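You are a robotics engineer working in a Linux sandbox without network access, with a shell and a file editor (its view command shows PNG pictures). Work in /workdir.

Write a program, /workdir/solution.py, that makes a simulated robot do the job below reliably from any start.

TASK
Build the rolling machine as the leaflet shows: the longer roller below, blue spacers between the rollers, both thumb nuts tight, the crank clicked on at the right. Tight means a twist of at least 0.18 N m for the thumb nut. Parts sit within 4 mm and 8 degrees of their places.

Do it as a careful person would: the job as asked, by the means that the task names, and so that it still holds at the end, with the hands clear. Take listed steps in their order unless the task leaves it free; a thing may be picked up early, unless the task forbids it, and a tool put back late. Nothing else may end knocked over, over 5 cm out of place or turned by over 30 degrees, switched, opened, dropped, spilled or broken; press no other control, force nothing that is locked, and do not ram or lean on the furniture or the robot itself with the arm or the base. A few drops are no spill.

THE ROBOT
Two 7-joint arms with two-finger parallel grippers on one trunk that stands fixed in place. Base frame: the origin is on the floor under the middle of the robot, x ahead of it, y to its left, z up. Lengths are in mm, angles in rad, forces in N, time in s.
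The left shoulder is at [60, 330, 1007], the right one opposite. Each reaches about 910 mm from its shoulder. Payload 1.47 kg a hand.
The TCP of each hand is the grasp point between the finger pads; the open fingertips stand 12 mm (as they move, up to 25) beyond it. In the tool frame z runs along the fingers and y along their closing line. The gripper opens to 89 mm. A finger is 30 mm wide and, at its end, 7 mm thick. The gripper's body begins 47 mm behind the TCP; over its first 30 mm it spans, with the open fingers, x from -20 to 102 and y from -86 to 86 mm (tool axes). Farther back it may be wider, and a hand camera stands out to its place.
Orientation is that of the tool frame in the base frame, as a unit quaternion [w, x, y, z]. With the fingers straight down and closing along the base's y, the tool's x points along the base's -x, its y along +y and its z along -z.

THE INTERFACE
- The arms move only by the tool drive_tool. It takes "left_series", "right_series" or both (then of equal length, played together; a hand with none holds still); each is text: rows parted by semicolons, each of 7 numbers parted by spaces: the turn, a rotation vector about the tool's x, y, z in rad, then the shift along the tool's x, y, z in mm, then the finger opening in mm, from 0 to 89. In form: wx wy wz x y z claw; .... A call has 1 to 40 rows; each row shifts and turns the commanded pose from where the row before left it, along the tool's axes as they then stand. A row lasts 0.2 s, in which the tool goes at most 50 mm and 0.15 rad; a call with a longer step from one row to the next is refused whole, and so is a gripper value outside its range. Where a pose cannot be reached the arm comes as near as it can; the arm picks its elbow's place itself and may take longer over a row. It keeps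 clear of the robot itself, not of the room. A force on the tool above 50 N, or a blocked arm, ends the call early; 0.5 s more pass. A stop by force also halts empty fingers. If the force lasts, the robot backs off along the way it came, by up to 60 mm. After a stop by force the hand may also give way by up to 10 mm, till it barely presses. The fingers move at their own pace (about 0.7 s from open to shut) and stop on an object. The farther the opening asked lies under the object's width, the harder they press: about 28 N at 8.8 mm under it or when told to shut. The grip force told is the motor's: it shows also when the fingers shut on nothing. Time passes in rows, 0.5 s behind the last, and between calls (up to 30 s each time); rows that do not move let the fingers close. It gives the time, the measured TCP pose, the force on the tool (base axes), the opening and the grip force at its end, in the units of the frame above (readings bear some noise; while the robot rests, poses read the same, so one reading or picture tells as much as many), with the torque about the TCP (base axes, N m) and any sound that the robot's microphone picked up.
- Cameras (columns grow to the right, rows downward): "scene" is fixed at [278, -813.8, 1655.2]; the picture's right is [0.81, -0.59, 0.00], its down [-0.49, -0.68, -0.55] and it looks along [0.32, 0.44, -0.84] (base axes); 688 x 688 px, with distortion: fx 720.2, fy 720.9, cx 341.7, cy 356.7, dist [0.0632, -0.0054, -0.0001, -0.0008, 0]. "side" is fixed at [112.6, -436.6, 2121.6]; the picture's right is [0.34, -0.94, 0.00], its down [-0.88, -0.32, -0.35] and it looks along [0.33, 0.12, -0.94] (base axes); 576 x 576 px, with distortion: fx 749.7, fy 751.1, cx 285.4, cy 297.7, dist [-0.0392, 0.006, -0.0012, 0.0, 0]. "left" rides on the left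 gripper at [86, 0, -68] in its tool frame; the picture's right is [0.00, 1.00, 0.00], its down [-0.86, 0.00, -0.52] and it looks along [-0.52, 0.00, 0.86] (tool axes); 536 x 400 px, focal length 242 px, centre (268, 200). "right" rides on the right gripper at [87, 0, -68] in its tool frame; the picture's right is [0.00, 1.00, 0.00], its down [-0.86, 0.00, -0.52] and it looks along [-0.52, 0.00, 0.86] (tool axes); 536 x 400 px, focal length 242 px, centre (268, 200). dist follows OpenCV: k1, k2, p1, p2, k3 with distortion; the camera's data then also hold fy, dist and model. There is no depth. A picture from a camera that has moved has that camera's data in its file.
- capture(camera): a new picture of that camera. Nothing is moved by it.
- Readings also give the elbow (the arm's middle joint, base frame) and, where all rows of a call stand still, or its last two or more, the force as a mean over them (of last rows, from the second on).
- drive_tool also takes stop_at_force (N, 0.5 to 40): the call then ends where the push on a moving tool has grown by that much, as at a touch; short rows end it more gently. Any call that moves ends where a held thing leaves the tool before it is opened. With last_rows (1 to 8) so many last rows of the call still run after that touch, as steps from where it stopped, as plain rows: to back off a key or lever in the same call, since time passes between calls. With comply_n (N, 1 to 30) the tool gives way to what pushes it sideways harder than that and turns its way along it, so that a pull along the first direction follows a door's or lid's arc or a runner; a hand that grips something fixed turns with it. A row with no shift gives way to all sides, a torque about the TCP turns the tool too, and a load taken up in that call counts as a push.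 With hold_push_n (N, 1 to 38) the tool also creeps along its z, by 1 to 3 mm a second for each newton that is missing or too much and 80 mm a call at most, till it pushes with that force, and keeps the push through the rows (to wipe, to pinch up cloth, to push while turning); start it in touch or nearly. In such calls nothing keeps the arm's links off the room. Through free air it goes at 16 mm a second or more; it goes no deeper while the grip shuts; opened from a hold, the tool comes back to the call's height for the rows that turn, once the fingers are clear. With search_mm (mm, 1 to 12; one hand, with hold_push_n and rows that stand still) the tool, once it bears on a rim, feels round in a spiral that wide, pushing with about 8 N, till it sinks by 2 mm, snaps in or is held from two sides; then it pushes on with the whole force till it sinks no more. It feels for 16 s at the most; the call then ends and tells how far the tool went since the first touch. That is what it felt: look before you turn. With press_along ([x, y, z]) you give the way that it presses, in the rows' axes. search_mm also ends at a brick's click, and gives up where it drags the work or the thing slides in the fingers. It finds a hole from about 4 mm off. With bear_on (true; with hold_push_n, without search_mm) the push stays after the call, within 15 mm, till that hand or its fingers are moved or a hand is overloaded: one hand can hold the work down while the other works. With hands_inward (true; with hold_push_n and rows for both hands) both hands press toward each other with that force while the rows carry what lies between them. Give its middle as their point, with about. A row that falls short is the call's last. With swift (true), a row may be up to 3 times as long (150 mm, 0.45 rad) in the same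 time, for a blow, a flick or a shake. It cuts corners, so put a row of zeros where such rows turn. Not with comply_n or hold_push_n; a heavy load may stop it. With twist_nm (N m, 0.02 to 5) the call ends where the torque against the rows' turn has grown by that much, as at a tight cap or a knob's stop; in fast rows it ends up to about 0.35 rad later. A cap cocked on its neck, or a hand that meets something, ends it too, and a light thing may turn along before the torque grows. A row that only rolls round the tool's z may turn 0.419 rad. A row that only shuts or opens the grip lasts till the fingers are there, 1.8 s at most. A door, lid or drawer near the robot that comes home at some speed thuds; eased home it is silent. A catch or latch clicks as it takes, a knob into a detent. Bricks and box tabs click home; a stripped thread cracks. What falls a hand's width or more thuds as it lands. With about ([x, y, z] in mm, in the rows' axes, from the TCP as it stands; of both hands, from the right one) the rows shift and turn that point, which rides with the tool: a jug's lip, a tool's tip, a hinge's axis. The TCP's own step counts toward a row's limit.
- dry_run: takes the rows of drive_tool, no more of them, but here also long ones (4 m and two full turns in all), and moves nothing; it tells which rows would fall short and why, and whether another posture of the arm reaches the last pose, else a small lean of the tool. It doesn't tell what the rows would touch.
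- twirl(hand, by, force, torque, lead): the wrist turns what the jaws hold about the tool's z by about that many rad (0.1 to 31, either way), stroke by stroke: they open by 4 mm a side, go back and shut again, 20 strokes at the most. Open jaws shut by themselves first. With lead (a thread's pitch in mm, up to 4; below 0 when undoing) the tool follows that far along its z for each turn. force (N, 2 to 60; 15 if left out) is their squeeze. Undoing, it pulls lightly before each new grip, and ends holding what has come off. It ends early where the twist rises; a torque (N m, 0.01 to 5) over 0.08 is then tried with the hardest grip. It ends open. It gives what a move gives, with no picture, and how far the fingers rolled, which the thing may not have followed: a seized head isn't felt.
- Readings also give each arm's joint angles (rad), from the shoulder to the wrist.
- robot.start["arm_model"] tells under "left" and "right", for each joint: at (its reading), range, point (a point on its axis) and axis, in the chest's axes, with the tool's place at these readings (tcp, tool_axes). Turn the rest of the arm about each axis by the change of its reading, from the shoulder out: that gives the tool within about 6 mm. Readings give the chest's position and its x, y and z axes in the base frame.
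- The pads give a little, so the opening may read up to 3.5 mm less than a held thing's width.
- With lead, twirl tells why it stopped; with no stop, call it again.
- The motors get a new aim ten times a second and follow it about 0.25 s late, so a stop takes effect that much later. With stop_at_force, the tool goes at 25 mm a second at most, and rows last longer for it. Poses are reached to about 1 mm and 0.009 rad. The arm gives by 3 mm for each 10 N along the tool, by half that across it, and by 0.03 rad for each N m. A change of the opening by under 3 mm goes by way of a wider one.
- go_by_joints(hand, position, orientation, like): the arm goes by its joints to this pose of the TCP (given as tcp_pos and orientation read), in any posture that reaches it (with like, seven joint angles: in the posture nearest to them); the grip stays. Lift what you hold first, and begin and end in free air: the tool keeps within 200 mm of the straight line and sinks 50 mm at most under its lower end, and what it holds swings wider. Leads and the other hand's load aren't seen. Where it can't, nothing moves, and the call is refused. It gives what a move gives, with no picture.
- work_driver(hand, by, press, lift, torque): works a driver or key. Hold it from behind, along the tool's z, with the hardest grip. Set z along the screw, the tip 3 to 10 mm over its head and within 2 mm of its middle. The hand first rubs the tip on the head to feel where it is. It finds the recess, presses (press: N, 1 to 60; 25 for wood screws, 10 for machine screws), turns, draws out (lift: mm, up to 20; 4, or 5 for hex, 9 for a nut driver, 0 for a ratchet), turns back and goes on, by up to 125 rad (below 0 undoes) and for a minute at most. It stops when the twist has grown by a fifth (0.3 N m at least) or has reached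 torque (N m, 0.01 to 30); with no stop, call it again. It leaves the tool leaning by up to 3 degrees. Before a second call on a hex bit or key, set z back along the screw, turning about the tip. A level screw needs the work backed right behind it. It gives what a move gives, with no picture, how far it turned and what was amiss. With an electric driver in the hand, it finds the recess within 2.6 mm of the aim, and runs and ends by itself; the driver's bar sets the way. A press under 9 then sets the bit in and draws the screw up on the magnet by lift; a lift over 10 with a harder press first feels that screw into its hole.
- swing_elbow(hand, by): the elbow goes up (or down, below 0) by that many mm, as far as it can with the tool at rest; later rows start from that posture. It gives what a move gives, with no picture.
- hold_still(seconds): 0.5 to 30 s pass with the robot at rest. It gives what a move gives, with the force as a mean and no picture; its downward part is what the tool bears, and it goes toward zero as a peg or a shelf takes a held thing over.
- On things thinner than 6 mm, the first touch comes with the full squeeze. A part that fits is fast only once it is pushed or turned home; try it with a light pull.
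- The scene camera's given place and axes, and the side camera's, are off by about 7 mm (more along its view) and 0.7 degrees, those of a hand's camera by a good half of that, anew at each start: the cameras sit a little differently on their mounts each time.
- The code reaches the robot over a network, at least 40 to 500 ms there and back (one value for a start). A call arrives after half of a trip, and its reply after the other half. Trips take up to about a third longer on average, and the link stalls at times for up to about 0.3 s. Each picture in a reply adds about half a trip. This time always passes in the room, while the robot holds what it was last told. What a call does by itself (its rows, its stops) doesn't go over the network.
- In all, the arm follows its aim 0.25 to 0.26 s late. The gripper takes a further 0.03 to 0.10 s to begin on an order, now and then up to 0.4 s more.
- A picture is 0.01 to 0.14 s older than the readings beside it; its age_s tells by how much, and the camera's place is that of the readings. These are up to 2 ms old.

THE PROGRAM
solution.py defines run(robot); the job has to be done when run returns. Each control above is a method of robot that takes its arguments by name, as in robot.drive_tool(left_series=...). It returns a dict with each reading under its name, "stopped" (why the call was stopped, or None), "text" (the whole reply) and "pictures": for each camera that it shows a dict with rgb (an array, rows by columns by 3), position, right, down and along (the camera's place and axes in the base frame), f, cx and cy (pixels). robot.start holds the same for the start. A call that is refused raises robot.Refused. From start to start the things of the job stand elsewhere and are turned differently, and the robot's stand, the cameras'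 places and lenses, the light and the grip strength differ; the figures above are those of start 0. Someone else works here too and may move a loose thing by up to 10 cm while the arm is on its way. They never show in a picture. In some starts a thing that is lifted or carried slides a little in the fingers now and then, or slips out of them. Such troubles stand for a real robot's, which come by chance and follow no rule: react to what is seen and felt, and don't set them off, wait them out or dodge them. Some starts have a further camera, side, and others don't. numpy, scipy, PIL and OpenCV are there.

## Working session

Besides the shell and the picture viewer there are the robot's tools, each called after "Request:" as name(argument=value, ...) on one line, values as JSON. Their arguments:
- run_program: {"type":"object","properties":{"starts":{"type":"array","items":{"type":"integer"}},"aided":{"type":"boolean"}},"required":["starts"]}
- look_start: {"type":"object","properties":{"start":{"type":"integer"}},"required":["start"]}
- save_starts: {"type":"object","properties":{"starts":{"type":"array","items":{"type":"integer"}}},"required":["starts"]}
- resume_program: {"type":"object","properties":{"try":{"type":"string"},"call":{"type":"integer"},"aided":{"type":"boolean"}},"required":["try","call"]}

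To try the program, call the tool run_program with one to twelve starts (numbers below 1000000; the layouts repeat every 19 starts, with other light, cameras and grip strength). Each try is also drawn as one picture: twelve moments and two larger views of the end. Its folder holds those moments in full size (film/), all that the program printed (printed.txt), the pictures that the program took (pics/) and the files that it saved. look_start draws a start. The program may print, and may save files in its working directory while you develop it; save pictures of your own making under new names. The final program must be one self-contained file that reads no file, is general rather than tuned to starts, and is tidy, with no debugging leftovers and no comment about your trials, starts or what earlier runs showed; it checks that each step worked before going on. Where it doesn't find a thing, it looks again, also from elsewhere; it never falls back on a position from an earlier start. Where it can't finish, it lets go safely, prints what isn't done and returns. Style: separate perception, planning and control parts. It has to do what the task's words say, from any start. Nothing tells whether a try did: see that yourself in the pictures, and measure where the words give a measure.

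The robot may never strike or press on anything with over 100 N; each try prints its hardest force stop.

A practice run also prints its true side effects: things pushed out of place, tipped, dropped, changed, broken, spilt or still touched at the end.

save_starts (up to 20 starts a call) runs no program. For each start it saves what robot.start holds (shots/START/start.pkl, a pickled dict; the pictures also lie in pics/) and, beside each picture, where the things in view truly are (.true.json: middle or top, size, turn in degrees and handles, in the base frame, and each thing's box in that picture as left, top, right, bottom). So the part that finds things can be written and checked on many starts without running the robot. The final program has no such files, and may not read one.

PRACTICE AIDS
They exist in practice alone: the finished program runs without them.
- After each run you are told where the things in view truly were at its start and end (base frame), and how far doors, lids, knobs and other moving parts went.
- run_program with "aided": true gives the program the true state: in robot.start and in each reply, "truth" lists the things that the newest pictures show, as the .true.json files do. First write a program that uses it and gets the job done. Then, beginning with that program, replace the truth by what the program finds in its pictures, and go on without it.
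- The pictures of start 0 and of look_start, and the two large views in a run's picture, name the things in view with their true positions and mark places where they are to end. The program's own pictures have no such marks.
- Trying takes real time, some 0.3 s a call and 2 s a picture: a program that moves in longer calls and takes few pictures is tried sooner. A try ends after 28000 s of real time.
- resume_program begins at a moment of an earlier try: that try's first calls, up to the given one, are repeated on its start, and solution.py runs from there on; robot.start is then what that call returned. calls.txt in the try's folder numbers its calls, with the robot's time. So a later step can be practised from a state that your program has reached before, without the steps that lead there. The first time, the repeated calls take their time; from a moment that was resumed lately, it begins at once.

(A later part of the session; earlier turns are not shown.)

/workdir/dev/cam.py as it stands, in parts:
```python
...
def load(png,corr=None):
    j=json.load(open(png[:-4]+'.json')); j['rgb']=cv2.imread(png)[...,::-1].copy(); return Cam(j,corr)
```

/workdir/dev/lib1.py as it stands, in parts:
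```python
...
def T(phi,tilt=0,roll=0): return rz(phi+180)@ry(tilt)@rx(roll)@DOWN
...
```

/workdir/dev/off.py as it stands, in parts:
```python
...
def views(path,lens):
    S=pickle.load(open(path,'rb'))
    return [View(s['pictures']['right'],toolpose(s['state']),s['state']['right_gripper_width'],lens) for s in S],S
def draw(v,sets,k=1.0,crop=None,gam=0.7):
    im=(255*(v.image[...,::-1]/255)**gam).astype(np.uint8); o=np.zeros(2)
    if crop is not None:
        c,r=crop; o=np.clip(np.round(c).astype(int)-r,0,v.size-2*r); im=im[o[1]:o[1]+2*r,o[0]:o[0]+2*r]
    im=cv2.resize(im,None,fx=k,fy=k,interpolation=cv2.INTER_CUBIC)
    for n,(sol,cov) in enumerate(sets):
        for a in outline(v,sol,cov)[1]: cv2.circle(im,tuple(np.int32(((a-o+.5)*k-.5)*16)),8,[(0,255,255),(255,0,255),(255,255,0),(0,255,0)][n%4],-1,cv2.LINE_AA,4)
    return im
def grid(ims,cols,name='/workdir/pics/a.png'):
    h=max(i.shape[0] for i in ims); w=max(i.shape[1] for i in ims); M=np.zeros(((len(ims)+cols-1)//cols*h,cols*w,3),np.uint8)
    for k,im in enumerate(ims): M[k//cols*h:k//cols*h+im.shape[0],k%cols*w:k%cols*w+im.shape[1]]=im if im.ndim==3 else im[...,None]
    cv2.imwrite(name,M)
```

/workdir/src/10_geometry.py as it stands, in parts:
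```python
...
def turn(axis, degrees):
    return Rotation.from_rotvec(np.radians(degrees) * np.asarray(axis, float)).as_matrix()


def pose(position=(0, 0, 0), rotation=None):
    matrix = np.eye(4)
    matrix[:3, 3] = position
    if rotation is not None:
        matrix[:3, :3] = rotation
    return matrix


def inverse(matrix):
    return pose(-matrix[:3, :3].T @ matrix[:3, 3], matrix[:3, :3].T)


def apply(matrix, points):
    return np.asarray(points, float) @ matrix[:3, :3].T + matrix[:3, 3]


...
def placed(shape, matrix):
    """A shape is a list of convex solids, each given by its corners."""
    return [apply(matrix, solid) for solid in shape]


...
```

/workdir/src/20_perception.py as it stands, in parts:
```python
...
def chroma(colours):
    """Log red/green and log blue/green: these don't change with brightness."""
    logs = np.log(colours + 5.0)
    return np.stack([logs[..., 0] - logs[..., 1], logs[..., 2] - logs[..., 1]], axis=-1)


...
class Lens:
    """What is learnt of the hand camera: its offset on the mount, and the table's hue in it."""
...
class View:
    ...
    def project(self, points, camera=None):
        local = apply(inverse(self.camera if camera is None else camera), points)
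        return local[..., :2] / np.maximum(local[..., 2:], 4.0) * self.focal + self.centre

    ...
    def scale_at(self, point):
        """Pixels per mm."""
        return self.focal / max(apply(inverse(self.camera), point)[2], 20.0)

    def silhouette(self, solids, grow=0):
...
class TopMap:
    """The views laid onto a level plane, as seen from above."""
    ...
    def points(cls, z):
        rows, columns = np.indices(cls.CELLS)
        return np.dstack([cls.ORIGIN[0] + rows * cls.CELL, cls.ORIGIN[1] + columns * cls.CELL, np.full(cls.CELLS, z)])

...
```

```bash
cd /workdir && cat src/20_perception.py && cat dev/off.py dev/t1.py dev/lib1.py
```

```text
# =============================================================================
# Perception
# =============================================================================
def chroma(colours):
    """Log red/green and log blue/green: these don't change with brightness."""
    logs = np.log(colours + 5.0)
    return np.stack([logs[..., 0] - logs[..., 1], logs[..., 2] - logs[..., 1]], axis=-1)


def ramp(value, zero, one):
    return np.clip((value - zero) / (one - zero), 0, 1)


@dataclass
class Lens:
    """What is learnt of the hand camera: its offset on the mount, and the table's hue in it."""
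    mount: np.ndarray = field(default_factory=lambda: np.zeros(6))
    table_hue: np.ndarray = field(default_factory=lambda: np.zeros(2))

    def likeness(self, colours, material):
        """From 0 to 1: how much the colours look like the material."""
        hue = chroma(colours) - self.table_hue
        red, blue = hue[..., 0], hue[..., 1]
        if material == "table":
            return ramp(red, 0.13, 0.06) * ramp(np.abs(blue), 0.3, 0.15) * ramp(colours[..., 1], 12, 25)
        if material == "red":
            return ramp(red + 1.2 * np.minimum(blue, 0), 0.2, 0.5) * ramp(red, 0.3, 0.6)
        if material == "blue":
            return ramp(blue - red, 0.2, 0.7)
        if material == "brass":
            return ramp(-blue - 0.4 * red, 0.0, 0.3) * ramp(red, 0.05, 0.14)
        return ramp(red + 0.5 * blue, 0.04, 0.15) * ramp(red - blue, 0.55, 0.3) * ramp(red, -0.05, 0.05)


MATERIALS = {"frame": "red", "bridge plate": "red", "spacer": "blue", "pressure block": "brass", "crank": "grey",
             "thumb nut": "grey", "drive roller": "grey", "plain roller": "grey", "feed plate": "grey"}


class View:
    """One picture of the hand camera, with the tool's pose and what the hand hides in it."""

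    def __init__(self, picture, tool, opening, lens):
        self.image = picture["rgb"].astype(np.float32)
        self.size = np.array(self.image.shape[1::-1])
        u, _, v = np.linalg.svd(np.array([picture["right"], picture["down"], picture["along"]], float).T)
        self.given = pose(picture["position"], u @ v)
        self.focal = picture["f"]
        self.centre = np.array([picture["cx"], picture["cy"]]) - 0.5
        self.tool, self.lens = tool, lens
        self.hand = placed(gripper_shape(opening), tool)
        self._maps = {}

    @property
    def camera(self):
        return nudged(self.given, self.lens.mount)

    def project(self, points, camera=None):
        local = apply(inverse(self.camera if camera is None else camera), points)
        return local[..., :2] / np.maximum(local[..., 2:], 4.0) * self.focal + self.centre

    def on_level(self, pixel, z):
        """The point at height z that the pixel shows."""
        camera = self.camera
        ray = camera[:3, :3] @ np.append((np.asarray(pixel) - self.centre) / self.focal, 1)
        return camera[:3, 3] + ray * (z - camera[2, 3]) / min(ray[2], -1e-3)

    def scale_at(self, point):
        """Pixels per mm."""
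        return self.focal / max(apply(inverse(self.camera), point)[2], 20.0)

    def silhouette(self, solids, grow=0):
        mask = np.zeros(self.image.shape[:2], np.uint8)
        for solid in solids:
            hull = cv2.convexHull(self.project(solid).astype(np.float32))
            cv2.fillConvexPoly(mask, np.int32(np.round(hull * 8)), 1, shift=3)
        if grow:
            mask = cv2.dilate(mask, cv2.getStructuringElement(cv2.MORPH_ELLIPSE, (2 * grow + 1,) * 2))
        return mask > 0

    def likeness(self, material):
        if material not in self._maps:
            smooth = cv2.GaussianBlur(self.image, (0, 0), 0.8)
            self._maps[material] = self.lens.likeness(smooth, material).astype(np.float32)
        return self._maps[material]


def learn_table_hue(view):
    """The table is the greenest of the large, lit areas."""
    colours = cv2.GaussianBlur(view.image, (0, 0), 2).reshape(-1, 3)
    hues = chroma(colours[colours[:, 1] > np.percentile(colours[:, 1], 45)])
    return np.median(hues[hues[:, 0] < np.percentile(hues[:, 0], 55)], axis=0)


def outline(view, solids, covers=(), spacing=2.5):
    """Points on the outline of the solids, with their pixels and outward normals in the picture."""
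    camera = view.camera
    hulls = []
    for solid in [*solids, *covers]:
        pixels = view.project(solid, camera)
        order = cv2.convexHull(pixels.astype(np.float32), returnPoints=False).ravel()
        sides = np.roll(pixels[order], -1, axis=0) - pixels[order]
        lengths = np.maximum(np.linalg.norm(sides, axis=1), 1e-9)
        hulls.append((solid[order], pixels[order], lengths, np.c_[sides[:, 1], -sides[:, 0]] / lengths[:, None]))
    found = []
    for number, (corners, _, lengths, normals) in enumerate(hulls[:len(solids)]):
        depths = apply(inverse(camera), corners)[:, 2]
        if depths.min() < 15:
            continue
        run = np.r_[0, np.cumsum(lengths)]
        stations = np.arange(spacing / 2, run[-1], spacing)
        side = np.searchsorted(run, stations) - 1
        after = (side + 1) % len(corners)
        share = (stations - run[side]) / lengths[side]
        share = share / depths[after] / (share / depths[after] + (1 - share) / depths[side])
        points = corners[side] + (corners[after] - corners[side]) * share[:, None]
        pixels, normals = view.project(points, camera), normals[side]
        keep = np.all((pixels > 4) & (pixels < view.size - 5), axis=1)
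        for other, (_, starts, _, faces) in enumerate(hulls):
            if other != number:
                margin = -0.3 if other < len(solids) else 2.0
                limits = (starts * faces).sum(axis=1)
                keep &= (pixels @ faces.T - limits).max(axis=1) > margin
                keep &= ((pixels + 2.5 * normals) @ faces.T - limits).max(axis=1) > 0.5
        found.append((points[keep], pixels[keep], normals[keep]))
    return [np.concatenate(column) for column in zip(*found)] if found else [np.zeros((0, n)) for n in (3, 2, 2)]


def find_edges(view, pixels, normals, reach, material):
    """Where the material ends along each normal (px from the given pixel), and how clearly (0 to 1)."""
    steps = np.arange(-reach - 3, reach + 3.01, 0.5)
    grid = (pixels[:, None] + normals[:, None] * steps[None, :, None]).astype(np.float32)
    colours = cv2.remap(view.image, grid[..., 0], grid[..., 1], cv2.INTER_LINEAR, borderMode=cv2.BORDER_REPLICATE)
    windows = np.lib.stride_tricks.sliding_window_view(colours, 13, axis=1)
    inner, outer = windows[..., 1:4].mean(axis=-1), windows[..., 9:12].mean(axis=-1)
    clarity = view.lens.likeness(inner, material) - view.lens.likeness(outer, material)
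    contrast = np.linalg.norm(windows[..., 4:6].mean(axis=-1) - windows[..., 7:9].mean(axis=-1), axis=-1)
    merit = clarity * np.sqrt(contrast / (inner + outer + 10).mean(axis=-1)) / (1 + 0.5 * (steps[6:-6] / reach) ** 2)
    rows, best = np.arange(len(pixels)), merit.argmax(axis=1)
    inner, outer, window = inner[rows, best], outer[rows, best], windows[rows, best]
    change = inner - outer
    share = np.einsum("nck,nc->nk", window - outer[..., None], change) / ((change ** 2).sum(axis=1)[:, None] + 1e-6)
    return steps[best + 6] + np.clip((share[:, 2:11].sum(axis=1) - 4.5) * 0.5, -1.5, 1.5), clarity[rows, best]


def robust_solve(residuals, start, prior, spread, softness, rounds=3):
    """Gauss-Newton with Cauchy weights; the unknowns are held to `prior` within `spread`."""
    free = np.flatnonzero(spread)
    x = start.copy()
    for _ in range(rounds):
        values = residuals(x)
        slopes = np.array([(residuals(x + 1e-3 * spread * np.eye(len(x))[k]) - values) * 1e3 for k in free]).T
        weights = 1 / (1 + (values / softness) ** 2)
        normal = slopes.T @ (slopes * weights[:, None]) + np.eye(len(free))
        pull = slopes.T @ (weights * values) + (x - prior)[free] / spread[free]
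        x[free] -= spread[free] * np.linalg.solve(normal, pull)
    return x


@dataclass
class Fit:
    pose: np.ndarray
    support: float      # the share of the visible outline that was found in the pictures
    points: int         # how many outline points were visible


def fit_outline(views, shape, material, guess, spread, reach, covers=(), calibrate=False):
    """Moves the shape from `guess` till its outline lies on the edges in the views.

    `spread` tells how far it may be off along (mm) and about (degrees) its own axes, `reach` how far (mm)
    edges are sought. With `calibrate` the camera's place on its mount is fitted as well.
    """
    lens = views[0].lens
    spread = np.r_[spread[:3], np.radians(spread[3:]), [5, 5, 8, 0.01, 0.01, 0.01] if calibrate else np.zeros(6)]
    x, prior = np.r_[np.zeros(6), lens.mount], np.zeros(12)
    support, visible = 0.0, 0
    for stage in (reach, reach, reach / 2, reach / 4, 0, 0):
        current = nudged(guess, x)
        seen, visible = [], 0
        for view in views:
            points, pixels, normals = outline(view, placed(shape, current), [*view.hand, *covers])
            visible += len(points)
            if len(points):
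                pixel_reach = np.ceil(max(2.0, stage * view.scale_at(current[:3, 3])))
                offsets, clarity = find_edges(view, pixels, normals, pixel_reach, material)
                good = clarity > 0.3
                edges = pixels + normals * offsets[:, None]
                seen.append((view, apply(inverse(current), points[good]), edges[good], normals[good], pixel_reach))
        if sum(len(entry[1]) for entry in seen) < 8:
            return Fit(guess, 0.0, visible)

        def residuals(values):
            moved = nudged(guess, values)
            return np.concatenate([((view.project(apply(moved, local), nudged(view.given, values[6:])) - edges)
                                    * normals).sum(axis=1) for view, local, edges, normals, _ in seen])

        x = robust_solve(residuals, x, prior, spread, max(entry[4] for entry in seen) / 4)
        lens.mount = x[6:].copy()
        support = np.count_nonzero(np.abs(residuals(x)) < 1.0) / visible
    return Fit(nudged(guess, x), support, visible)


class TopMap:
    """The views laid onto a level plane, as seen from above."""
    CELL = 2.0
    ORIGIN = np.array([150.0, -850.0])
    CELLS = (425, 600)

    @classmethod
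    def points(cls, z):
        rows, columns = np.indices(cls.CELLS)
        return np.dstack([cls.ORIGIN[0] + rows * cls.CELL, cls.ORIGIN[1] + columns * cls.CELL, np.full(cls.CELLS, z)])

    @classmethod
    def layers(cls, views, material, z, covers=()):
        """Each view's likeness to the material, NaN where it doesn't show the cell."""
        points = cls.points(z)
        layers = []
        for view in views:
            values = np.where(view.silhouette([*view.hand, *covers], 4), np.nan, view.likeness(material))
            pixels = view.project(points).astype(np.float32)
            layers.append(cv2.remap(values, pixels[..., 0], pixels[..., 1], cv2.INTER_LINEAR, borderValue=np.nan))
        return np.array(layers)

    @classmethod
    def agreed(cls, views, material, z, covers=()):
        """High only where every view that shows the cell sees the material."""
        return np.nan_to_num(np.fmin.reduce(cls.layers(views, material, z, covers)))

    @classmethod
    def footprint(cls, shape, yaw, radius):
        mask = np.zeros((2 * radius + 1,) * 2, np.uint8)
        for solid in placed(shape, pose(rotation=turn(Z, yaw))):
            hull = cv2.convexHull((solid[:, 1::-1] / cls.CELL + radius).astype(np.float32))
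            cv2.fillConvexPoly(mask, np.int32(np.round((hull - 0.2 * np.sign(hull - hull.mean(axis=0))) * 8)), 1, shift=3)
        return mask

    @classmethod
    def matches(cls, values, shape, yaws, count, apart):
        """The best places for the shape's footprint, as (score, x, y, yaw)."""
        radius = int(max(np.linalg.norm(solid[:, :2], axis=1).max() for solid in shape) / cls.CELL) + 5
        best, best_yaw = np.full(values.shape, -1.0), np.zeros(values.shape)
        for yaw in yaws:
            inside = cls.footprint(shape, yaw, radius)
            ring = cv2.dilate(inside, np.ones((7, 7), np.uint8)) - inside
            score = cv2.filter2D(values, -1, np.float32(inside / inside.sum() - ring / ring.sum()),
                                 borderType=cv2.BORDER_CONSTANT)
            best_yaw[score > best] = yaw
            best = np.maximum(best, score)
        found = []
        for _ in range(count):
            row, column = np.unravel_index(best.argmax(), best.shape)
            found.append((best[row, column], *(cls.ORIGIN + cls.CELL * np.array([row, column])), best_yaw[row, column]))
            cv2.circle(best, (int(column), int(row)), int(apart / cls.CELL), -1.0, -1)
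        return found


import sys,glob,pickle,time
sys.path.insert(0,'/workdir/dev')
import numpy as np
np.set_printoptions(suppress=True,linewidth=200,precision=2)
for f in sorted(glob.glob('/workdir/src/*.py')): exec(compile(open(f).read(),f,'exec'))
def toolpose(st,h='right'):
    q=st[h+'_orientation']; return pose(st[h+'_tcp_pos'],Rotation.from_quat([q[1],q[2],q[3],q[0]]).as_matrix())
def views(path,lens):
    S=pickle.load(open(path,'rb'))
    return [View(s['pictures']['right'],toolpose(s['state']),s['state']['right_gripper_width'],lens) for s in S],S
def draw(v,sets,k=1.0,crop=None,gam=0.7):
    im=(255*(v.image[...,::-1]/255)**gam).astype(np.uint8); o=np.zeros(2)
    if crop is not None:
        c,r=crop; o=np.clip(np.round(c).astype(int)-r,0,v.size-2*r); im=im[o[1]:o[1]+2*r,o[0]:o[0]+2*r]
    im=cv2.resize(im,None,fx=k,fy=k,interpolation=cv2.INTER_CUBIC)
    for n,(sol,cov) in enumerate(sets):
        for a in outline(v,sol,cov)[1]: cv2.circle(im,tuple(np.int32(((a-o+.5)*k-.5)*16)),8,[(0,255,255),(255,0,255),(255,255,0),(0,255,0)][n%4],-1,cv2.LINE_AA,4)
    return im
def grid(ims,cols,name='/workdir/pics/a.png'):
    h=max(i.shape[0] for i in ims); w=max(i.shape[1] for i in ims); M=np.zeros(((len(ims)+cols-1)//cols*h,cols*w,3),np.uint8)
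    for k,im in enumerate(ims): M[k//cols*h:k//cols*h+im.shape[0],k%cols*w:k%cols*w+im.shape[1]]=im if im.ndim==3 else im[...,None]
    cv2.imwrite(name,M)
exec(open('/workdir/dev/off.py').read())
out={}; ims=[]
for s in (1,2,4,7,10,11,13,15,16,17):
    lens=Lens(); V,S=views(f'runs/005_start{s}/shots.pkl',lens); t=time.time()
    lens.table_hue=learn_table_hue(V[0])
    m=TopMap.matches(TopMap.agreed(V[:2],'red',747),FRAME[:1],range(-20,21,4),1,50)[0]
    f=fit_outline(V[:2],FRAME,'red',pose((m[1],m[2],740),turn(Z,m[3])),(20,20,10,0,0,5),15)
    g=fit_outline(V[3:9],FRAME,'red',f.pose,(20,20,10,0,0,5),15,calibrate=True)
    g=fit_outline(V[3:9],FRAME,'red',g.pose,(20,20,10,0,0,5),3,calibrate=True)
    print(s,lens.table_hue,np.array(m),round(f.support,2),g.pose[:3,3],round(heading(g.pose[:,0]),2),round(g.support,2),g.points,lens.mount*[1,1,1,57,57,57],round(time.time()-t,1))
    print('    per view',[tuple(np.round(fit_outline([v],FRAME,'red',g.pose,(2,2,2,0,0,0),2).pose[:3,3]-g.pose[:3,3],1).tolist()) for v in V[3:9]])
    out[s]=(lens.mount,lens.table_hue,g.pose)
    if s in (1,2,11,15): ims.append(draw(V[4],[(placed(FRAME,g.pose),V[4].hand),(V[4].hand,[]),(placed(STUDS+PINS,g.pose),[])],1.2))
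pickle.dump(out,open('dev/cal.pkl','wb'))
lens=Lens(np.load('dev/x0.npy')[:6]); V,S=views('runs/004_start0/shots.pkl',lens)
for k in (2,5): ims.append(draw(V[k],[(V[k].hand,[])],1.2))
grid(ims,3)
import numpy as np, pickle, cv2, time
from scipy.spatial.transform import Rotation as Rot
np.set_printoptions(suppress=True,linewidth=200)
def q2R(q): return Rot.from_quat([q[1],q[2],q[3],q[0]]).as_matrix()
def R2q(R):
    q=Rot.from_matrix(R).as_quat(); return [float(q[3]),float(q[0]),float(q[1]),float(q[2])]
DOWN=np.diag([-1.,1,-1])
def rz(d): return Rot.from_euler('z',d,degrees=True).as_matrix()
def ry(d): return Rot.from_euler('y',d,degrees=True).as_matrix()
def rx(d): return Rot.from_euler('x',d,degrees=True).as_matrix()
def T(phi,tilt=0,roll=0): return rz(phi+180)@ry(tilt)@rx(roll)@DOWN
class Arm:
    def __init__(s,robot,hand):
        s.r=robot; s.h=hand; s.last=robot.start; s.sync(); s.w=min(89,s.last[hand+'_gripper_width']+.4); s.S=[]
    def sync(s): s.cp,s.cR=s.p,s.R
    @property
    def p(s): return np.array(s.last[s.h+'_tcp_pos'])
    @property
    def R(s): return q2R(s.last[s.h+'_orientation'])
    def rows(s,p,R,w,step=45,rstep=0.14):
        p0,R0=s.cp,s.cR
        rv=Rot.from_matrix(R0.T@R).as_rotvec()
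        n=max(1,int(np.ceil(max(np.linalg.norm(p-p0)/step,np.linalg.norm(rv)/rstep))))
        out=[]
        for i in range(n):
            Ri=R0@Rot.from_rotvec(rv*i/n).as_matrix()
            out.append(list(rv/n)+list(Ri.T@(p-p0)/n)+[w])
        s.cp,s.cR=p,R
        return out
    def show(s,tag):
        l=s.last; h=s.h
        print(tag,'t',l['time'],'p',s.p,'err',np.round(s.p-s.cp,1),np.round(Rot.from_matrix(s.R@s.cR.T).as_rotvec(degrees=True),2),'F',l[h+'_contact_force'],'M',l[h+'_torque'],'w',l[h+'_gripper_width'],l[h+'_gripper_force'],l['stopped'] or '',{k:v for k,v in l.items() if k not in s.r.start and 'joints allow' not in k and k!='truth'} or '')
    def drive(s,rows,**k):
        s.last=s.r.drive_tool(**{s.h+'_series':';'.join(' '.join('%.5f'%x for x in r) for r in rows)},**k)
        s.show('drive%d'%len(rows))
        if s.last['stopped']: s.sync()
        return s.last
    def go(s,p=None,R=None,w=None,step=45,still=0,**k):
        if w is not None: s.w=w
        return s.drive(s.rows(s.cp if p is None else np.array(p,float),s.cR if R is None else R,s.w,step)+[[0]*6+[s.w]]*still,**k)
    def by(s,d,**k): return s.go(s.cp+d,**k)
    def wait(s,t=0.5): s.last=s.r.hold_still(seconds=t); s.show('still')
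    def shot(s,cam=None):
        r=s.r.capture(camera=cam or s.h); r['state']=s.last; s.S.append(r); pickle.dump(s.S,open('shots.pkl','wb')); print('SHOT',len(s.S)-1); return r
```

View /workdir/start0/pics/000_scene.png

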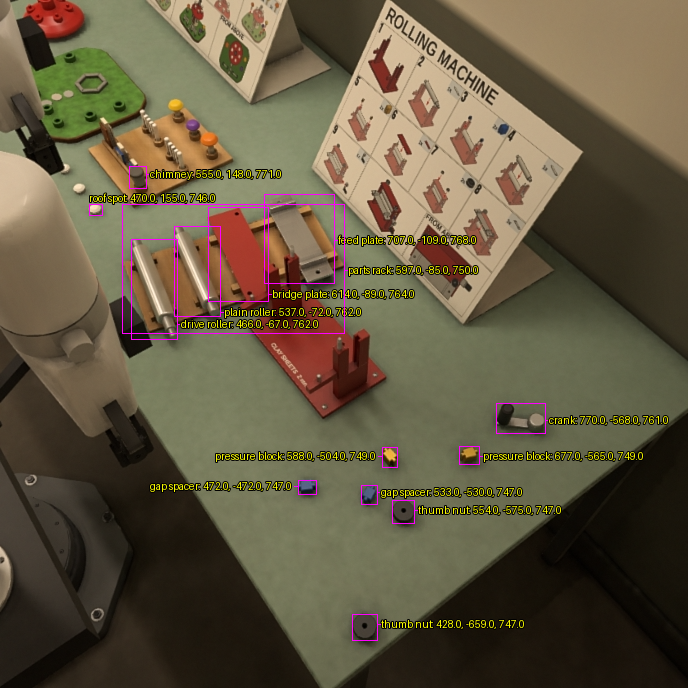

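```bash
cd /workdir && cat dev/e4.py && cat > dev/t2.py <<'EOF'
exec(open('/workdir/dev/off.py').read())
cal=pickle.load(open('dev/cal.pkl','rb'))
ims=[]
for s in (1,2,4,7,10,11):
    lens=Lens(cal[s][0],cal[s][1]); V,S=views(f'runs/005_start{s}/shots.pkl',lens)
    ims.append(V[0].image[...,::-1].astype(np.uint8))
grid(ims,3)
print(S[0]['truth'])
EOF
python3 dev/t2.py
```

```text
def run(robot):
    A=Arm(robot,'right'); L=Arm(robot,'left')
    L.go([330,300,1120])
    def eye(c,R):
        A.go(np.array(c)-R@[87,0,-68],R,still=1); A.shot(); print(A.last['right_joint angles'])
    R=T(0,30)
    A.last=robot.go_by_joints(hand='right',position=[500,-430,1030],orientation=R2q(R),like=[0,-.3,0,1.9,0,1.0,0]); A.show('joints'); print(A.last['right_joint angles']); A.sync()
    eye([540,-440,1120],R); eye([560,-120,1120],R)
    # crude frame place from truth of neighbours
    b=[t for t in A.S[-1]['truth'] if t['name']=='bridge plate'][0]['centre']
    F=np.array([b[0]-10,b[1]-215,740.])
    eye([b[0]-10,b[1],1020],T(0,25))
    for phi,tilt,d in ((90,10,(0,40,270)),(0,0,(60,0,260)),(0,30,(-30,0,260)),(-90,25,(0,-20,260)),(-90,-15,(0,-170,230)),(-150,-15,(-130,-70,230))):
        eye(F+d,T(phi,tilt))
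    eye(F+[-100,-200,270],T(0,25))
[{'name': 'drive roller', 'centre': [371.0, -117.0, 762.0], 'size': [28.0, 28.0, 205.0], 'yaw': -171.0, 'tilt': 90, 'foot_top_z': [747.0, 777.0]}, {'name': 'plain roller', 'centre': [439.0, -97.0, 762.0], 'size': [28.0, 28.0, 186.0], 'yaw': -171.0, 'tilt': 90, 'foot_top_z': [747.0, 777.0]}, {'name': 'bridge plate', 'centre': [517.0, -84.0, 764.0], 'size': [190.0, 56.0, 8.0], 'yaw': -81.0, 'tilt': 0, 'foot_top_z': [760.0, 768.0]}, {'name': 'feed plate', 'centre': [611.0, -70.0, 768.0], 'size': [190.0, 46.0, 16.0], 'yaw': -81.0, 'tilt': 0, 'foot_top_z': [760.0, 776.0]}, {'name': 'gap spacer', 'centre': [402.0, -410.0, 747.0], 'size': [14.0, 24.0, 14.0], 'yaw': -54.0, 'tilt': 0, 'foot_top_z': [740.0, 754.0]}, {'name': 'pressure block', 'centre': [573.0, -463.0, 749.0], 'size': [14.0, 24.0, 18.0], 'yaw': -115.0, 'tilt': 0, 'foot_top_z': [740.0, 758.0]}, {'name': 'gap spacer', 'centre': [307.0, -444.0, 747.0], 'size': [14.0, 24.0, 14.0], 'yaw': -114.0, 'tilt': 0, 'foot_top_z': [740.0, 754.0]}, {'name': 'pressure block', 'centre': [291.0, -239.0, 749.0], 'size': [14.0, 24.0, 18.0], 'yaw': -175.0, 'tilt': 0, 'foot_top_z': [740.0, 758.0]}, {'name': 'crank', 'centre': [512.0, -523.0, 761.0], 'size': [64.0, 22.0, 42.0], 'yaw': -83.0, 'tilt': 0, 'foot_top_z': [740.0, 782.0]}, {'name': 'thumb nut', 'centre': [383.0, -515.0, 747.0], 'size': [28.0, 28.0, 14.0], 'yaw': -41.0, 'tilt': 0, 'foot_top_z': [740.0, 754.0]}, {'name': 'thumb nut', 'centre': [510.0, -630.0, 747.0], 'size': [28.0, 28.0, 14.0], 'yaw': 153.0, 'tilt': 0, 'foot_top_z': [740.0, 754.0]}, {'name': 'door panel', 'centre': [465.0, 279.0, 776.0], 'size': [25.0, 12.0, 52.0], 'yaw': -90.0, 'tilt': 0, 'foot_top_z': [750.0, 802.0]}, {'name': 'roof spot', 'centre': [310.0, 275.0, 746.0], 'size':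 [19.0, 19.0, 12.0], 'yaw': -90.0, 'tilt': 0, 'foot_top_z': [740.0, 752.0]}, {'name': 'roof spot', 'centre': [370.0, 275.0, 746.0], 'size': [19.0, 19.0, 12.0], 'yaw': -90.0, 'tilt': 0, 'foot_top_z': [740.0, 752.0]}, {'name': 'roof spot', 'centre': [310.0, 215.0, 746.0], 'size': [19.0, 19.0, 12.0], 'yaw': -90.0, 'tilt': 0, 'foot_top_z': [740.0, 752.0]}, {'name': 'roof spot', 'centre': [370.0, 215.0, 746.0], 'size': [19.0, 19.0, 12.0], 'yaw': -90.0, 'tilt': 0, 'foot_top_z': [740.0, 752.0]}]
```

View /workdir/pics/a.png

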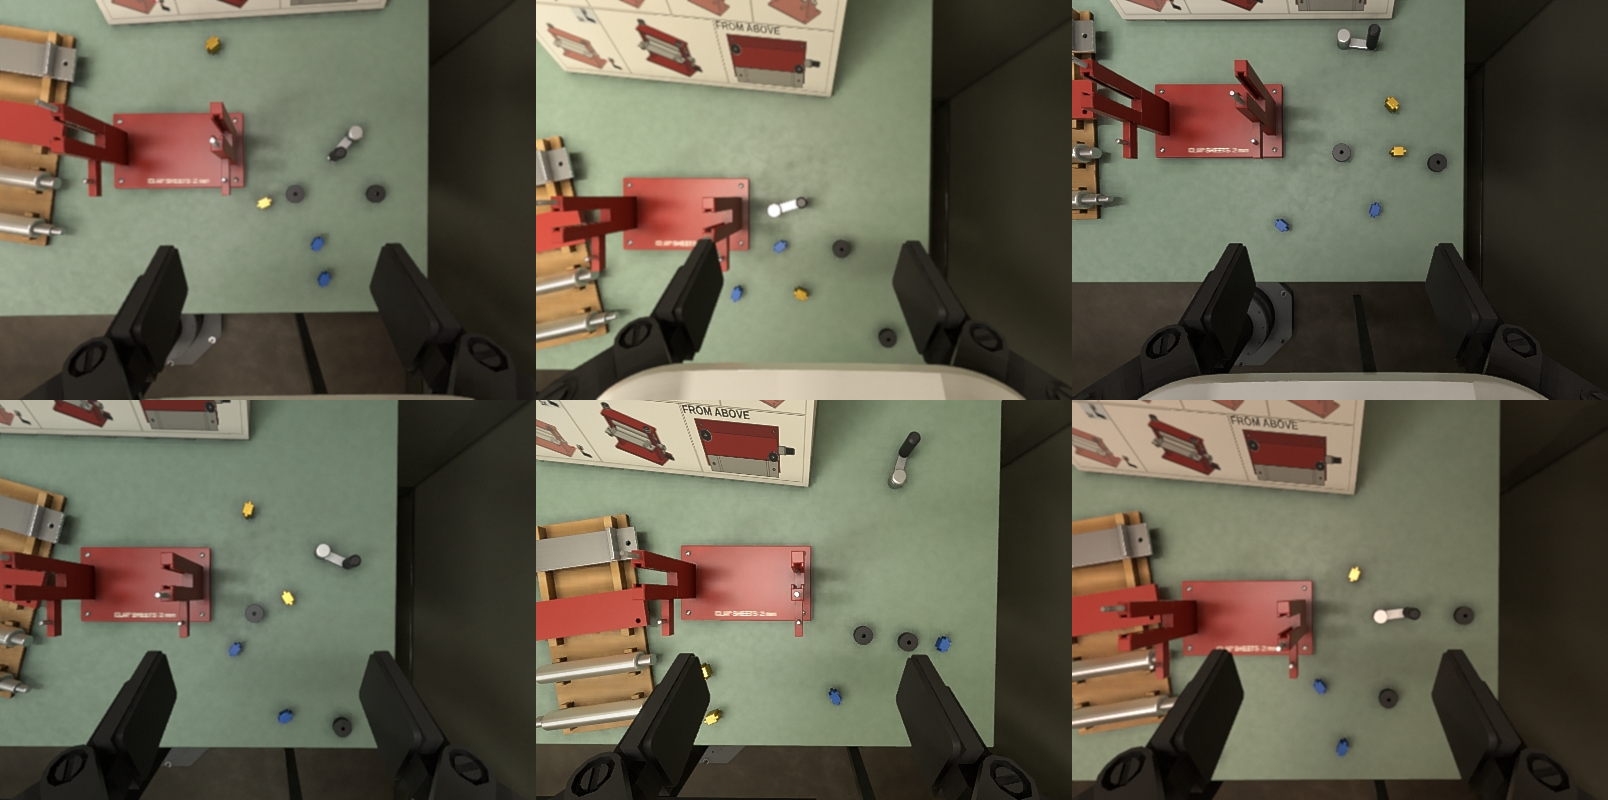

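```bash
cd /workdir && cat > dev/t3.py <<'EOF'
exec(open('/workdir/dev/off.py').read())
cal=pickle.load(open('dev/cal.pkl','rb'))
pts={}
ims=[]
for s in cal:
    lens=Lens(cal[s][0],cal[s][1]); V,S=views(f'runs/005_start{s}/shots.pkl',lens)
    for v,sh in zip(V,S):
        hid=v.silhouette(v.hand+placed(FRAME+STUDS,cal[s][2]),4)
        sm=cv2.GaussianBlur(v.image,(0,0),0.8)
        for t in sh['truth']:
            n={'gap spacer':'spacer'}.get(t['name'],t['name'])
            if n not in SHAPES or n=='crank': continue
            if 'roller' in n: P=pose(t['centre'],turn(Z,t['yaw']+180)); sol=[rod(1,12,-60,60)]
            else:
                P=pose(np.array(t['centre'])-[0,0,t['size'][2]/2],turn(Z,t['yaw']+90)); sol=SHAPES[n][:1]
            if np.min(apply(inverse(v.camera),placed(sol,P)[0])[:,2])<30: continue
            m=cv2.erode(v.silhouette(placed(sol,P)).astype(np.uint8),np.ones((3,3),np.uint8))>0
            m&=~hid
            c=sm[m]
            if len(c): pts.setdefault(n,[]).append(np.c_[chroma(c)-lens.table_hue,c[:,1]])
        # table
        g=TopMap.points(740)[::3,::3].reshape(-1,3); F=cal[s][2][:3,3]
        g=g[(np.abs(g[:,0]-F[0]+30)<130)&(g[:,1]<F[1]-110)&(g[:,1]>-640)]
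        px=np.round(v.project(g)).astype(int); ok=np.all((px>0)&(px<v.size-1),axis=1)&(apply(inverse(v.camera),g)[:,2]>30); px=px[ok]
        for t in sh['truth']: hid|=v.silhouette([box(np.array(t['centre'])-max(t['size'])*.6,np.array(t['centre'])+max(t['size'])*.6)],2) if max(t['size'])<100 and t['centre'][1]<-100 else False
        px=px[~hid[px[:,1],px[:,0]]]; c=sm[px[:,1],px[:,0]]
        pts.setdefault('table',[]).append(np.c_[chroma(c)-lens.table_hue,c[:,1]])
        m=cv2.erode(v.silhouette(placed(FRAME,cal[s][2])).astype(np.uint8),np.ones((5,5),np.uint8))>0; m&=~v.silhouette(v.hand,5); c=sm[m][::20]
        pts.setdefault('frame',[]).append(np.c_[chroma(c)-lens.table_hue,c[:,1]])
        m=cv2.erode(v.silhouette([v.hand[1],v.hand[4]]).astype(np.uint8),np.ones((7,7),np.uint8))>0; c=sm[m][::20]
        pts.setdefault('finger',[]).append(np.c_[chroma(c)-lens.table_hue,c[:,1]])
        for t in sh['truth']:
            if t['name']=='parts rack':
                pass
for n,p in pts.items():
    p=np.concatenate(p); print(n,len(p),np.percentile(p,[2,10,50,90,98],axis=0).T.round(2).tolist())
    H=np.histogram2d(p[:,1],p[:,0],bins=300,range=[[-1.8,1.2],[-1,2]])[0]; H=np.log1p(H); im=cv2.cvtColor((255*H/H.max()).astype(np.uint8)[::-1],cv2.COLOR_GRAY2BGR)
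    for k in range(0,300,50): im[:,k]=np.maximum(im[:,k],(0,60,0)); im[(k+20)]=np.maximum(im[k+20],(0,60,0))
    im[:,100]=np.maximum(im[:,100],(0,0,160)); im[120]=np.maximum(im[120],(0,0,160))
    cv2.putText(im,n,(5,15),0,.5,(255,255,255)); ims.append(im)
grid(ims,5)
EOF
python3 dev/t3.py
```

```text
drive roller 110657 [[0.05, 0.09, 0.15, 0.24, 0.3], [-0.14, -0.08, 0.03, 0.15, 0.18], [80.05, 97.12, 140.19, 233.2, 252.73]]
plain roller 126540 [[0.05, 0.09, 0.16, 0.32, 0.4], [-0.18, -0.09, 0.03, 0.16, 0.19], [84.73, 100.93, 139.89, 237.19, 254.01]]
bridge plate 401567 [[0.29, 0.49, 0.85, 1.02, 1.06], [-0.08, -0.01, 0.04, 0.12, 0.13], [49.07, 59.84, 83.61, 136.16, 180.55]]
feed plate 293264 [[0.03, 0.07, 0.13, 0.15, 0.21], [0.0, 0.05, 0.11, 0.19, 0.2], [64.67, 103.82, 164.2, 254.1, 254.89]]
spacer 22953 [[-0.49, -0.41, -0.29, -0.13, -0.07], [0.23, 0.45, 0.62, 0.67, 0.7], [28.48, 43.26, 81.36, 108.93, 131.04]]
pressure block 33239 [[0.07, 0.15, 0.27, 0.36, 0.38], [-1.29, -0.97, -0.73, -0.36, -0.12], [39.44, 53.78, 97.65, 193.39, 241.55]]
thumb nut 38352 [[-0.01, 0.02, 0.12, 0.15, 0.17], [-0.05, -0.01, 0.07, 0.12, 0.14], [16.77, 27.47, 46.52, 76.14, 103.3]]
table 56206 [[-0.02, -0.01, 0.0, 0.02, 0.04], [-0.04, -0.03, -0.01, 0.01, 0.03], [87.19, 98.97, 124.16, 151.29, 166.74]]
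frame 109483 [[0.31, 0.49, 0.85, 1.24, 1.46], [-0.21, -0.12, 0.03, 0.11, 0.13], [10.06, 22.74, 59.04, 111.68, 154.38]]
finger 65057 [[0.05, 0.1, 0.15, 0.22, 0.3], [-0.13, -0.09, -0.02, 0.06, 0.11], [2.71, 9.09, 24.5, 38.55, 83.67]]
```

View /workdir/pics/a.png

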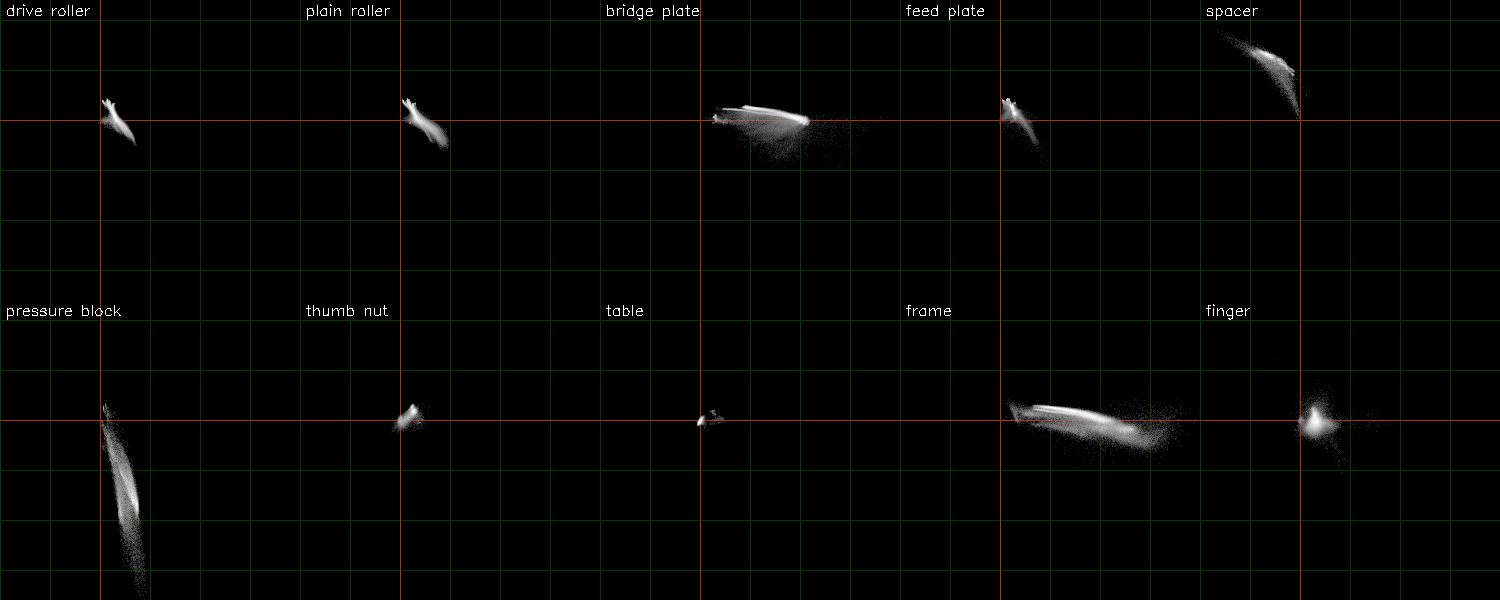

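```bash
cd /workdir && python3 - <<'EOF'
import pickle,numpy as np
s=pickle.load(open('shots/0/start.pkl','rb'))
print([k for k in s])
import pprint
pprint.pprint(s['arm_model']['right'],width=200)
print({k:v for k,v in s['arm_model'].items() if k not in('left','right')})
for n in range(19):
    s=pickle.load(open(f'shots/{n}/start.pkl','rb')); print(n,s['chest position'],s['right_tcp_pos'],s['left_tcp_pos'],s['right_joint angles'],s['right_orientation'])
EOF
grep -h -i "dry\|short" runs/00*/printed.txt | cut -c1-600 | head -10; cat runs/005_start4/printed.txt | grep '^\[' | head -12
```

```text
['stopped', 'text', 'time', 'left_tcp_pos', 'left_orientation', 'left_contact_force', 'left_torque', 'left_gripper_width', 'left_gripper_force', 'left_joint angles', 'left_elbow', 'right_tcp_pos', 'right_orientation', 'right_contact_force', 'right_torque', 'right_gripper_width', 'right_gripper_force', 'right_joint angles', 'right_elbow', 'chest position', 'chest axes', 'pictures', 'arm_model']
{'at': [-1.04632, -0.89308, 0.44227, 2.42112, 0.34051, 1.56382, 2.3815],
 'axis': [[0.0, 0.0, 1.0], [0.8656, 0.5007, 0.0], [-0.39, 0.6743, 0.627], [0.648, 0.6848, -0.3334], [0.7247, -0.6891, -0.0067], [0.6891, 0.7247, 0.0007], [0.0007, 0.0003, -1.0]],
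 'point': [[60.0, -330.0, 0.0], [60.0, -330.0, 0.0], [-54.3, -132.4, 183.7], [-19.9, -146.9, 220.7], [246.4, -364.5, 291.4], [246.4, -364.5, 291.4], [301.6, -416.9, 194.5]],
 'range': [[-3.05433, 3.05433], [-2.02458, 2.05949], [-3.05433, 3.05433], [-0.05236, 3.15905], [-3.05433, 3.05433], [-1.65806, 3.10669], [-3.05433, 3.05433]],
 'slides': [False, False, False, False, False, False, False],
 'tcp': [301.7, -416.8, 44.7],
 'tool_axes': [[-1.0, 0.0001, -0.0007], [0.0001, 1.0, 0.0003], [0.0007, 0.0003, -1.0]]}
{}
0 [-0.2, 0.1, 1007.0] [301.6, -416.9, 1051.7] [384.0, -76.0, 1091.8] [-1.047, -0.894, 0.442, 2.421, 0.34, 1.564, 2.382] [0.0, 0.0, 1.0, 0.0]
1 [-0.0, -0.0, 1007.0] [341.2, -436.8, 1137.9] [388.5, -48.9, 1099.6] [-1.077, -0.654, 0.442, 2.049, 0.265, 1.695, 2.457] [0.0, 0.0, 1.0, 0.0]
2 [-0.1, 0.1, 1007.0] [305.6, -464.0, 1086.0] [388.6, -48.6, 1083.7] [-1.016, -0.728, 0.333, 2.276, 0.22, 1.567, 2.379] [0.0, 0.0, 1.0, 0.0]
3 [-0.2, 0.2, 1007.0] [387.8, -510.5, 1095.3] [386.3, -64.3, 1067.2] [-1.15, -0.41, 0.508, 2.016, 0.195, 1.491, 2.449] [0.0, 0.0, 1.0, 0.0]
4 [0.2, -0.1, 1007.0] [361.0, -393.7, 1094.1] [462.8, -1.3, 1088.1] [-1.045, -0.719, 0.546, 2.178, 0.349, 1.604, 2.536] [0.0, 0.0, 1.0, 0.0]
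5 [-0.1, -0.0, 1007.1] [391.3, -479.6, 1134.9] [315.7, -54.9, 1141.2] [-1.339, -0.494, 0.654, 1.906, 0.293, 1.637, 2.417] [0.0, 0.0, 1.0, 0.0]
6 [0.1, 0.1, 1007.1] [390.6, -413.6, 1148.4] [318.7, -35.5, 1153.9] [-1.122, -0.55, 0.585, 1.915, 0.295, 1.693, 2.571] [0.0, 0.0, 1.0, 0.0]
7 [0.0, -0.0, 1007.0] [397.1, -502.9, 1044.3] [385.7, -68.5, 1117.9] [-1.21, -0.428, 0.606, 2.154, 0.244, 1.353, 2.442] [0.0, 0.0, 1.0, 0.0]
8 [-0.0, 0.3, 1007.0] [394.1, -507.1, 1082.9] [384.9, -72.5, 1078.2] [-1.178, -0.412, 0.55, 2.044, 0.213, 1.457, 2.45] [0.0, 0.0, 1.0, 0.0]
9 [-0.0, -0.0, 1007.0] [416.3, -433.8, 1124.1] [386.6, -63.5, 1114.7] [-1.251, -0.497, 0.703, 1.922, 0.314, 1.611, 2.543] [0.0, 0.0, 1.0, 0.0]
10 [0.1, -0.1, 1006.9] [349.8, -543.5, 1094.9] [453.8, -90.3, 1046.1] [-0.944, -0.41, 0.241, 2.061, 0.096, 1.48, 2.41] [0.0, 0.0, 1.0, 0.0]
11 [0.1, 0.2, 1006.9] [393.9, -492.1, 1064.3] [386.3, -65.5, 1102.3] [-1.173, -0.452, 0.574, 2.119, 0.243, 1.415, 2.457] [0.0, 0.0, 1.0, 0.0]
12 [0.1, -0.1, 1007.2] [299.7, -465.9, 1134.8] [462.8, -2.1, 1075.0] [-1.049, -0.698, 0.316, 2.115, 0.202, 1.696, 2.365] [0.0, 0.0, 1.0, 0.0]
13 [0.2, 0.0, 1006.8] [322.5, -494.0, 1139.3] [317.7, -43.5, 1145.8] [-1.047, -0.572, 0.319, 2.032, 0.171, 1.658, 2.381] [0.0, 0.0, 1.0, 0.0]
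14 [0.1, -0.0, 1007.1] [376.8, -448.0, 1072.7] [391.1, -21.4, 1103.9] [-1.115, -0.592, 0.555, 2.178, 0.3, 1.485, 2.477] [0.0, 0.0, 1.0, 0.0]
15 [-0.1, -0.2, 1006.9] [381.4, -515.0, 1068.7] [391.0, -20.4, 1112.3] [-1.126, -0.424, 0.483, 2.108, 0.195, 1.415, 2.431] [0.0, 0.0, 1.0, 0.0]
16 [0.0, -0.1, 1007.0] [381.7, -449.2, 1117.2] [385.7, -67.7, 1079.8] [-1.133, -0.546, 0.548, 2.023, 0.274, 1.595, 2.496] [0.0, 0.0, 1.0, 0.0]
17 [0.1, -0.1, 1006.8] [342.5, -528.1, 1056.6] [387.4, -56.7, 1090.3] [-0.946, -0.476, 0.264, 2.218, 0.122, 1.386, 2.41] [0.0, 0.0, 1.0, 0.0]
18 [0.0, 0.1, 1007.0] [380.5, -503.4, 1064.5] [390.4, -31.0, 1070.4] [-1.114, -0.454, 0.49, 2.14, 0.211, 1.412, 2.442] [0.0, 0.0, 1.0, 0.0]
[-0.384, -0.431, 0.113, 2.464, 0.311, 0.623, -0.476]
[-0.375, -0.417, 0.084, 2.496, 0.333, 0.574, -0.524]
[-0.471, -0.36, 0.915, 2.316, 0.084, 0.571, 0.422]
[-0.096, 0.67, 0.929, 1.63, -1.037, 0.935, 1.216]
[-0.693, 0.998, 1.328, 1.393, -0.819, 1.37, -1.002]
[-0.515, 0.717, 1.047, 1.494, -0.639, 1.29, 0.599]
[-0.805, 0.312, 1.063, 2.218, -1.045, 0.408, 1.066]
[0.058, 0.88, 0.654, 1.082, -0.852, 1.593, 2.253]
[-0.668, 0.75, 0.988, 1.463, -0.384, 1.182, 1.866]
[-0.618, 0.36, 0.867, 1.927, -0.276, 0.738, 2.979]
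[-0.813, -0.19, 0.695, 2.538, 0.52, 0.349, -0.559]
```

```bash
cd /workdir && cat > dev/t4.py <<'EOF'
exec(open('/workdir/dev/off.py').read())
cal=pickle.load(open('dev/cal.pkl','rb'))
ims=[]
for s in cal:
    lens=Lens(cal[s][0],cal[s][1]); V,S=views(f'runs/005_start{s}/shots.pkl',lens)
    t=[t for sh in S for t in sh['truth'] if t['name']=='crank'][0]
    a=np.radians(t['yaw']); P=pose(np.array(t['centre'])-21*np.array([np.cos(a),np.sin(a),1]),turn(Z,t['yaw']))
    c=[]
    for v in V:
        px=v.project(np.array(t['centre']))
        if np.all(px>35) and np.all(px<v.size-35) and not v.silhouette(v.hand,20)[int(px[1]),int(px[0])]: c.append((-v.scale_at(t['centre']),v,px))
    c.sort(key=lambda e:e[0])
    for _,v,px in c[:2]: ims.append(draw(v,[(placed(SHAPES['crank'],P),[])],3,(px,50)))
grid(ims,5)
EOF
python3 dev/t4.py
```

```text
(no output)
```

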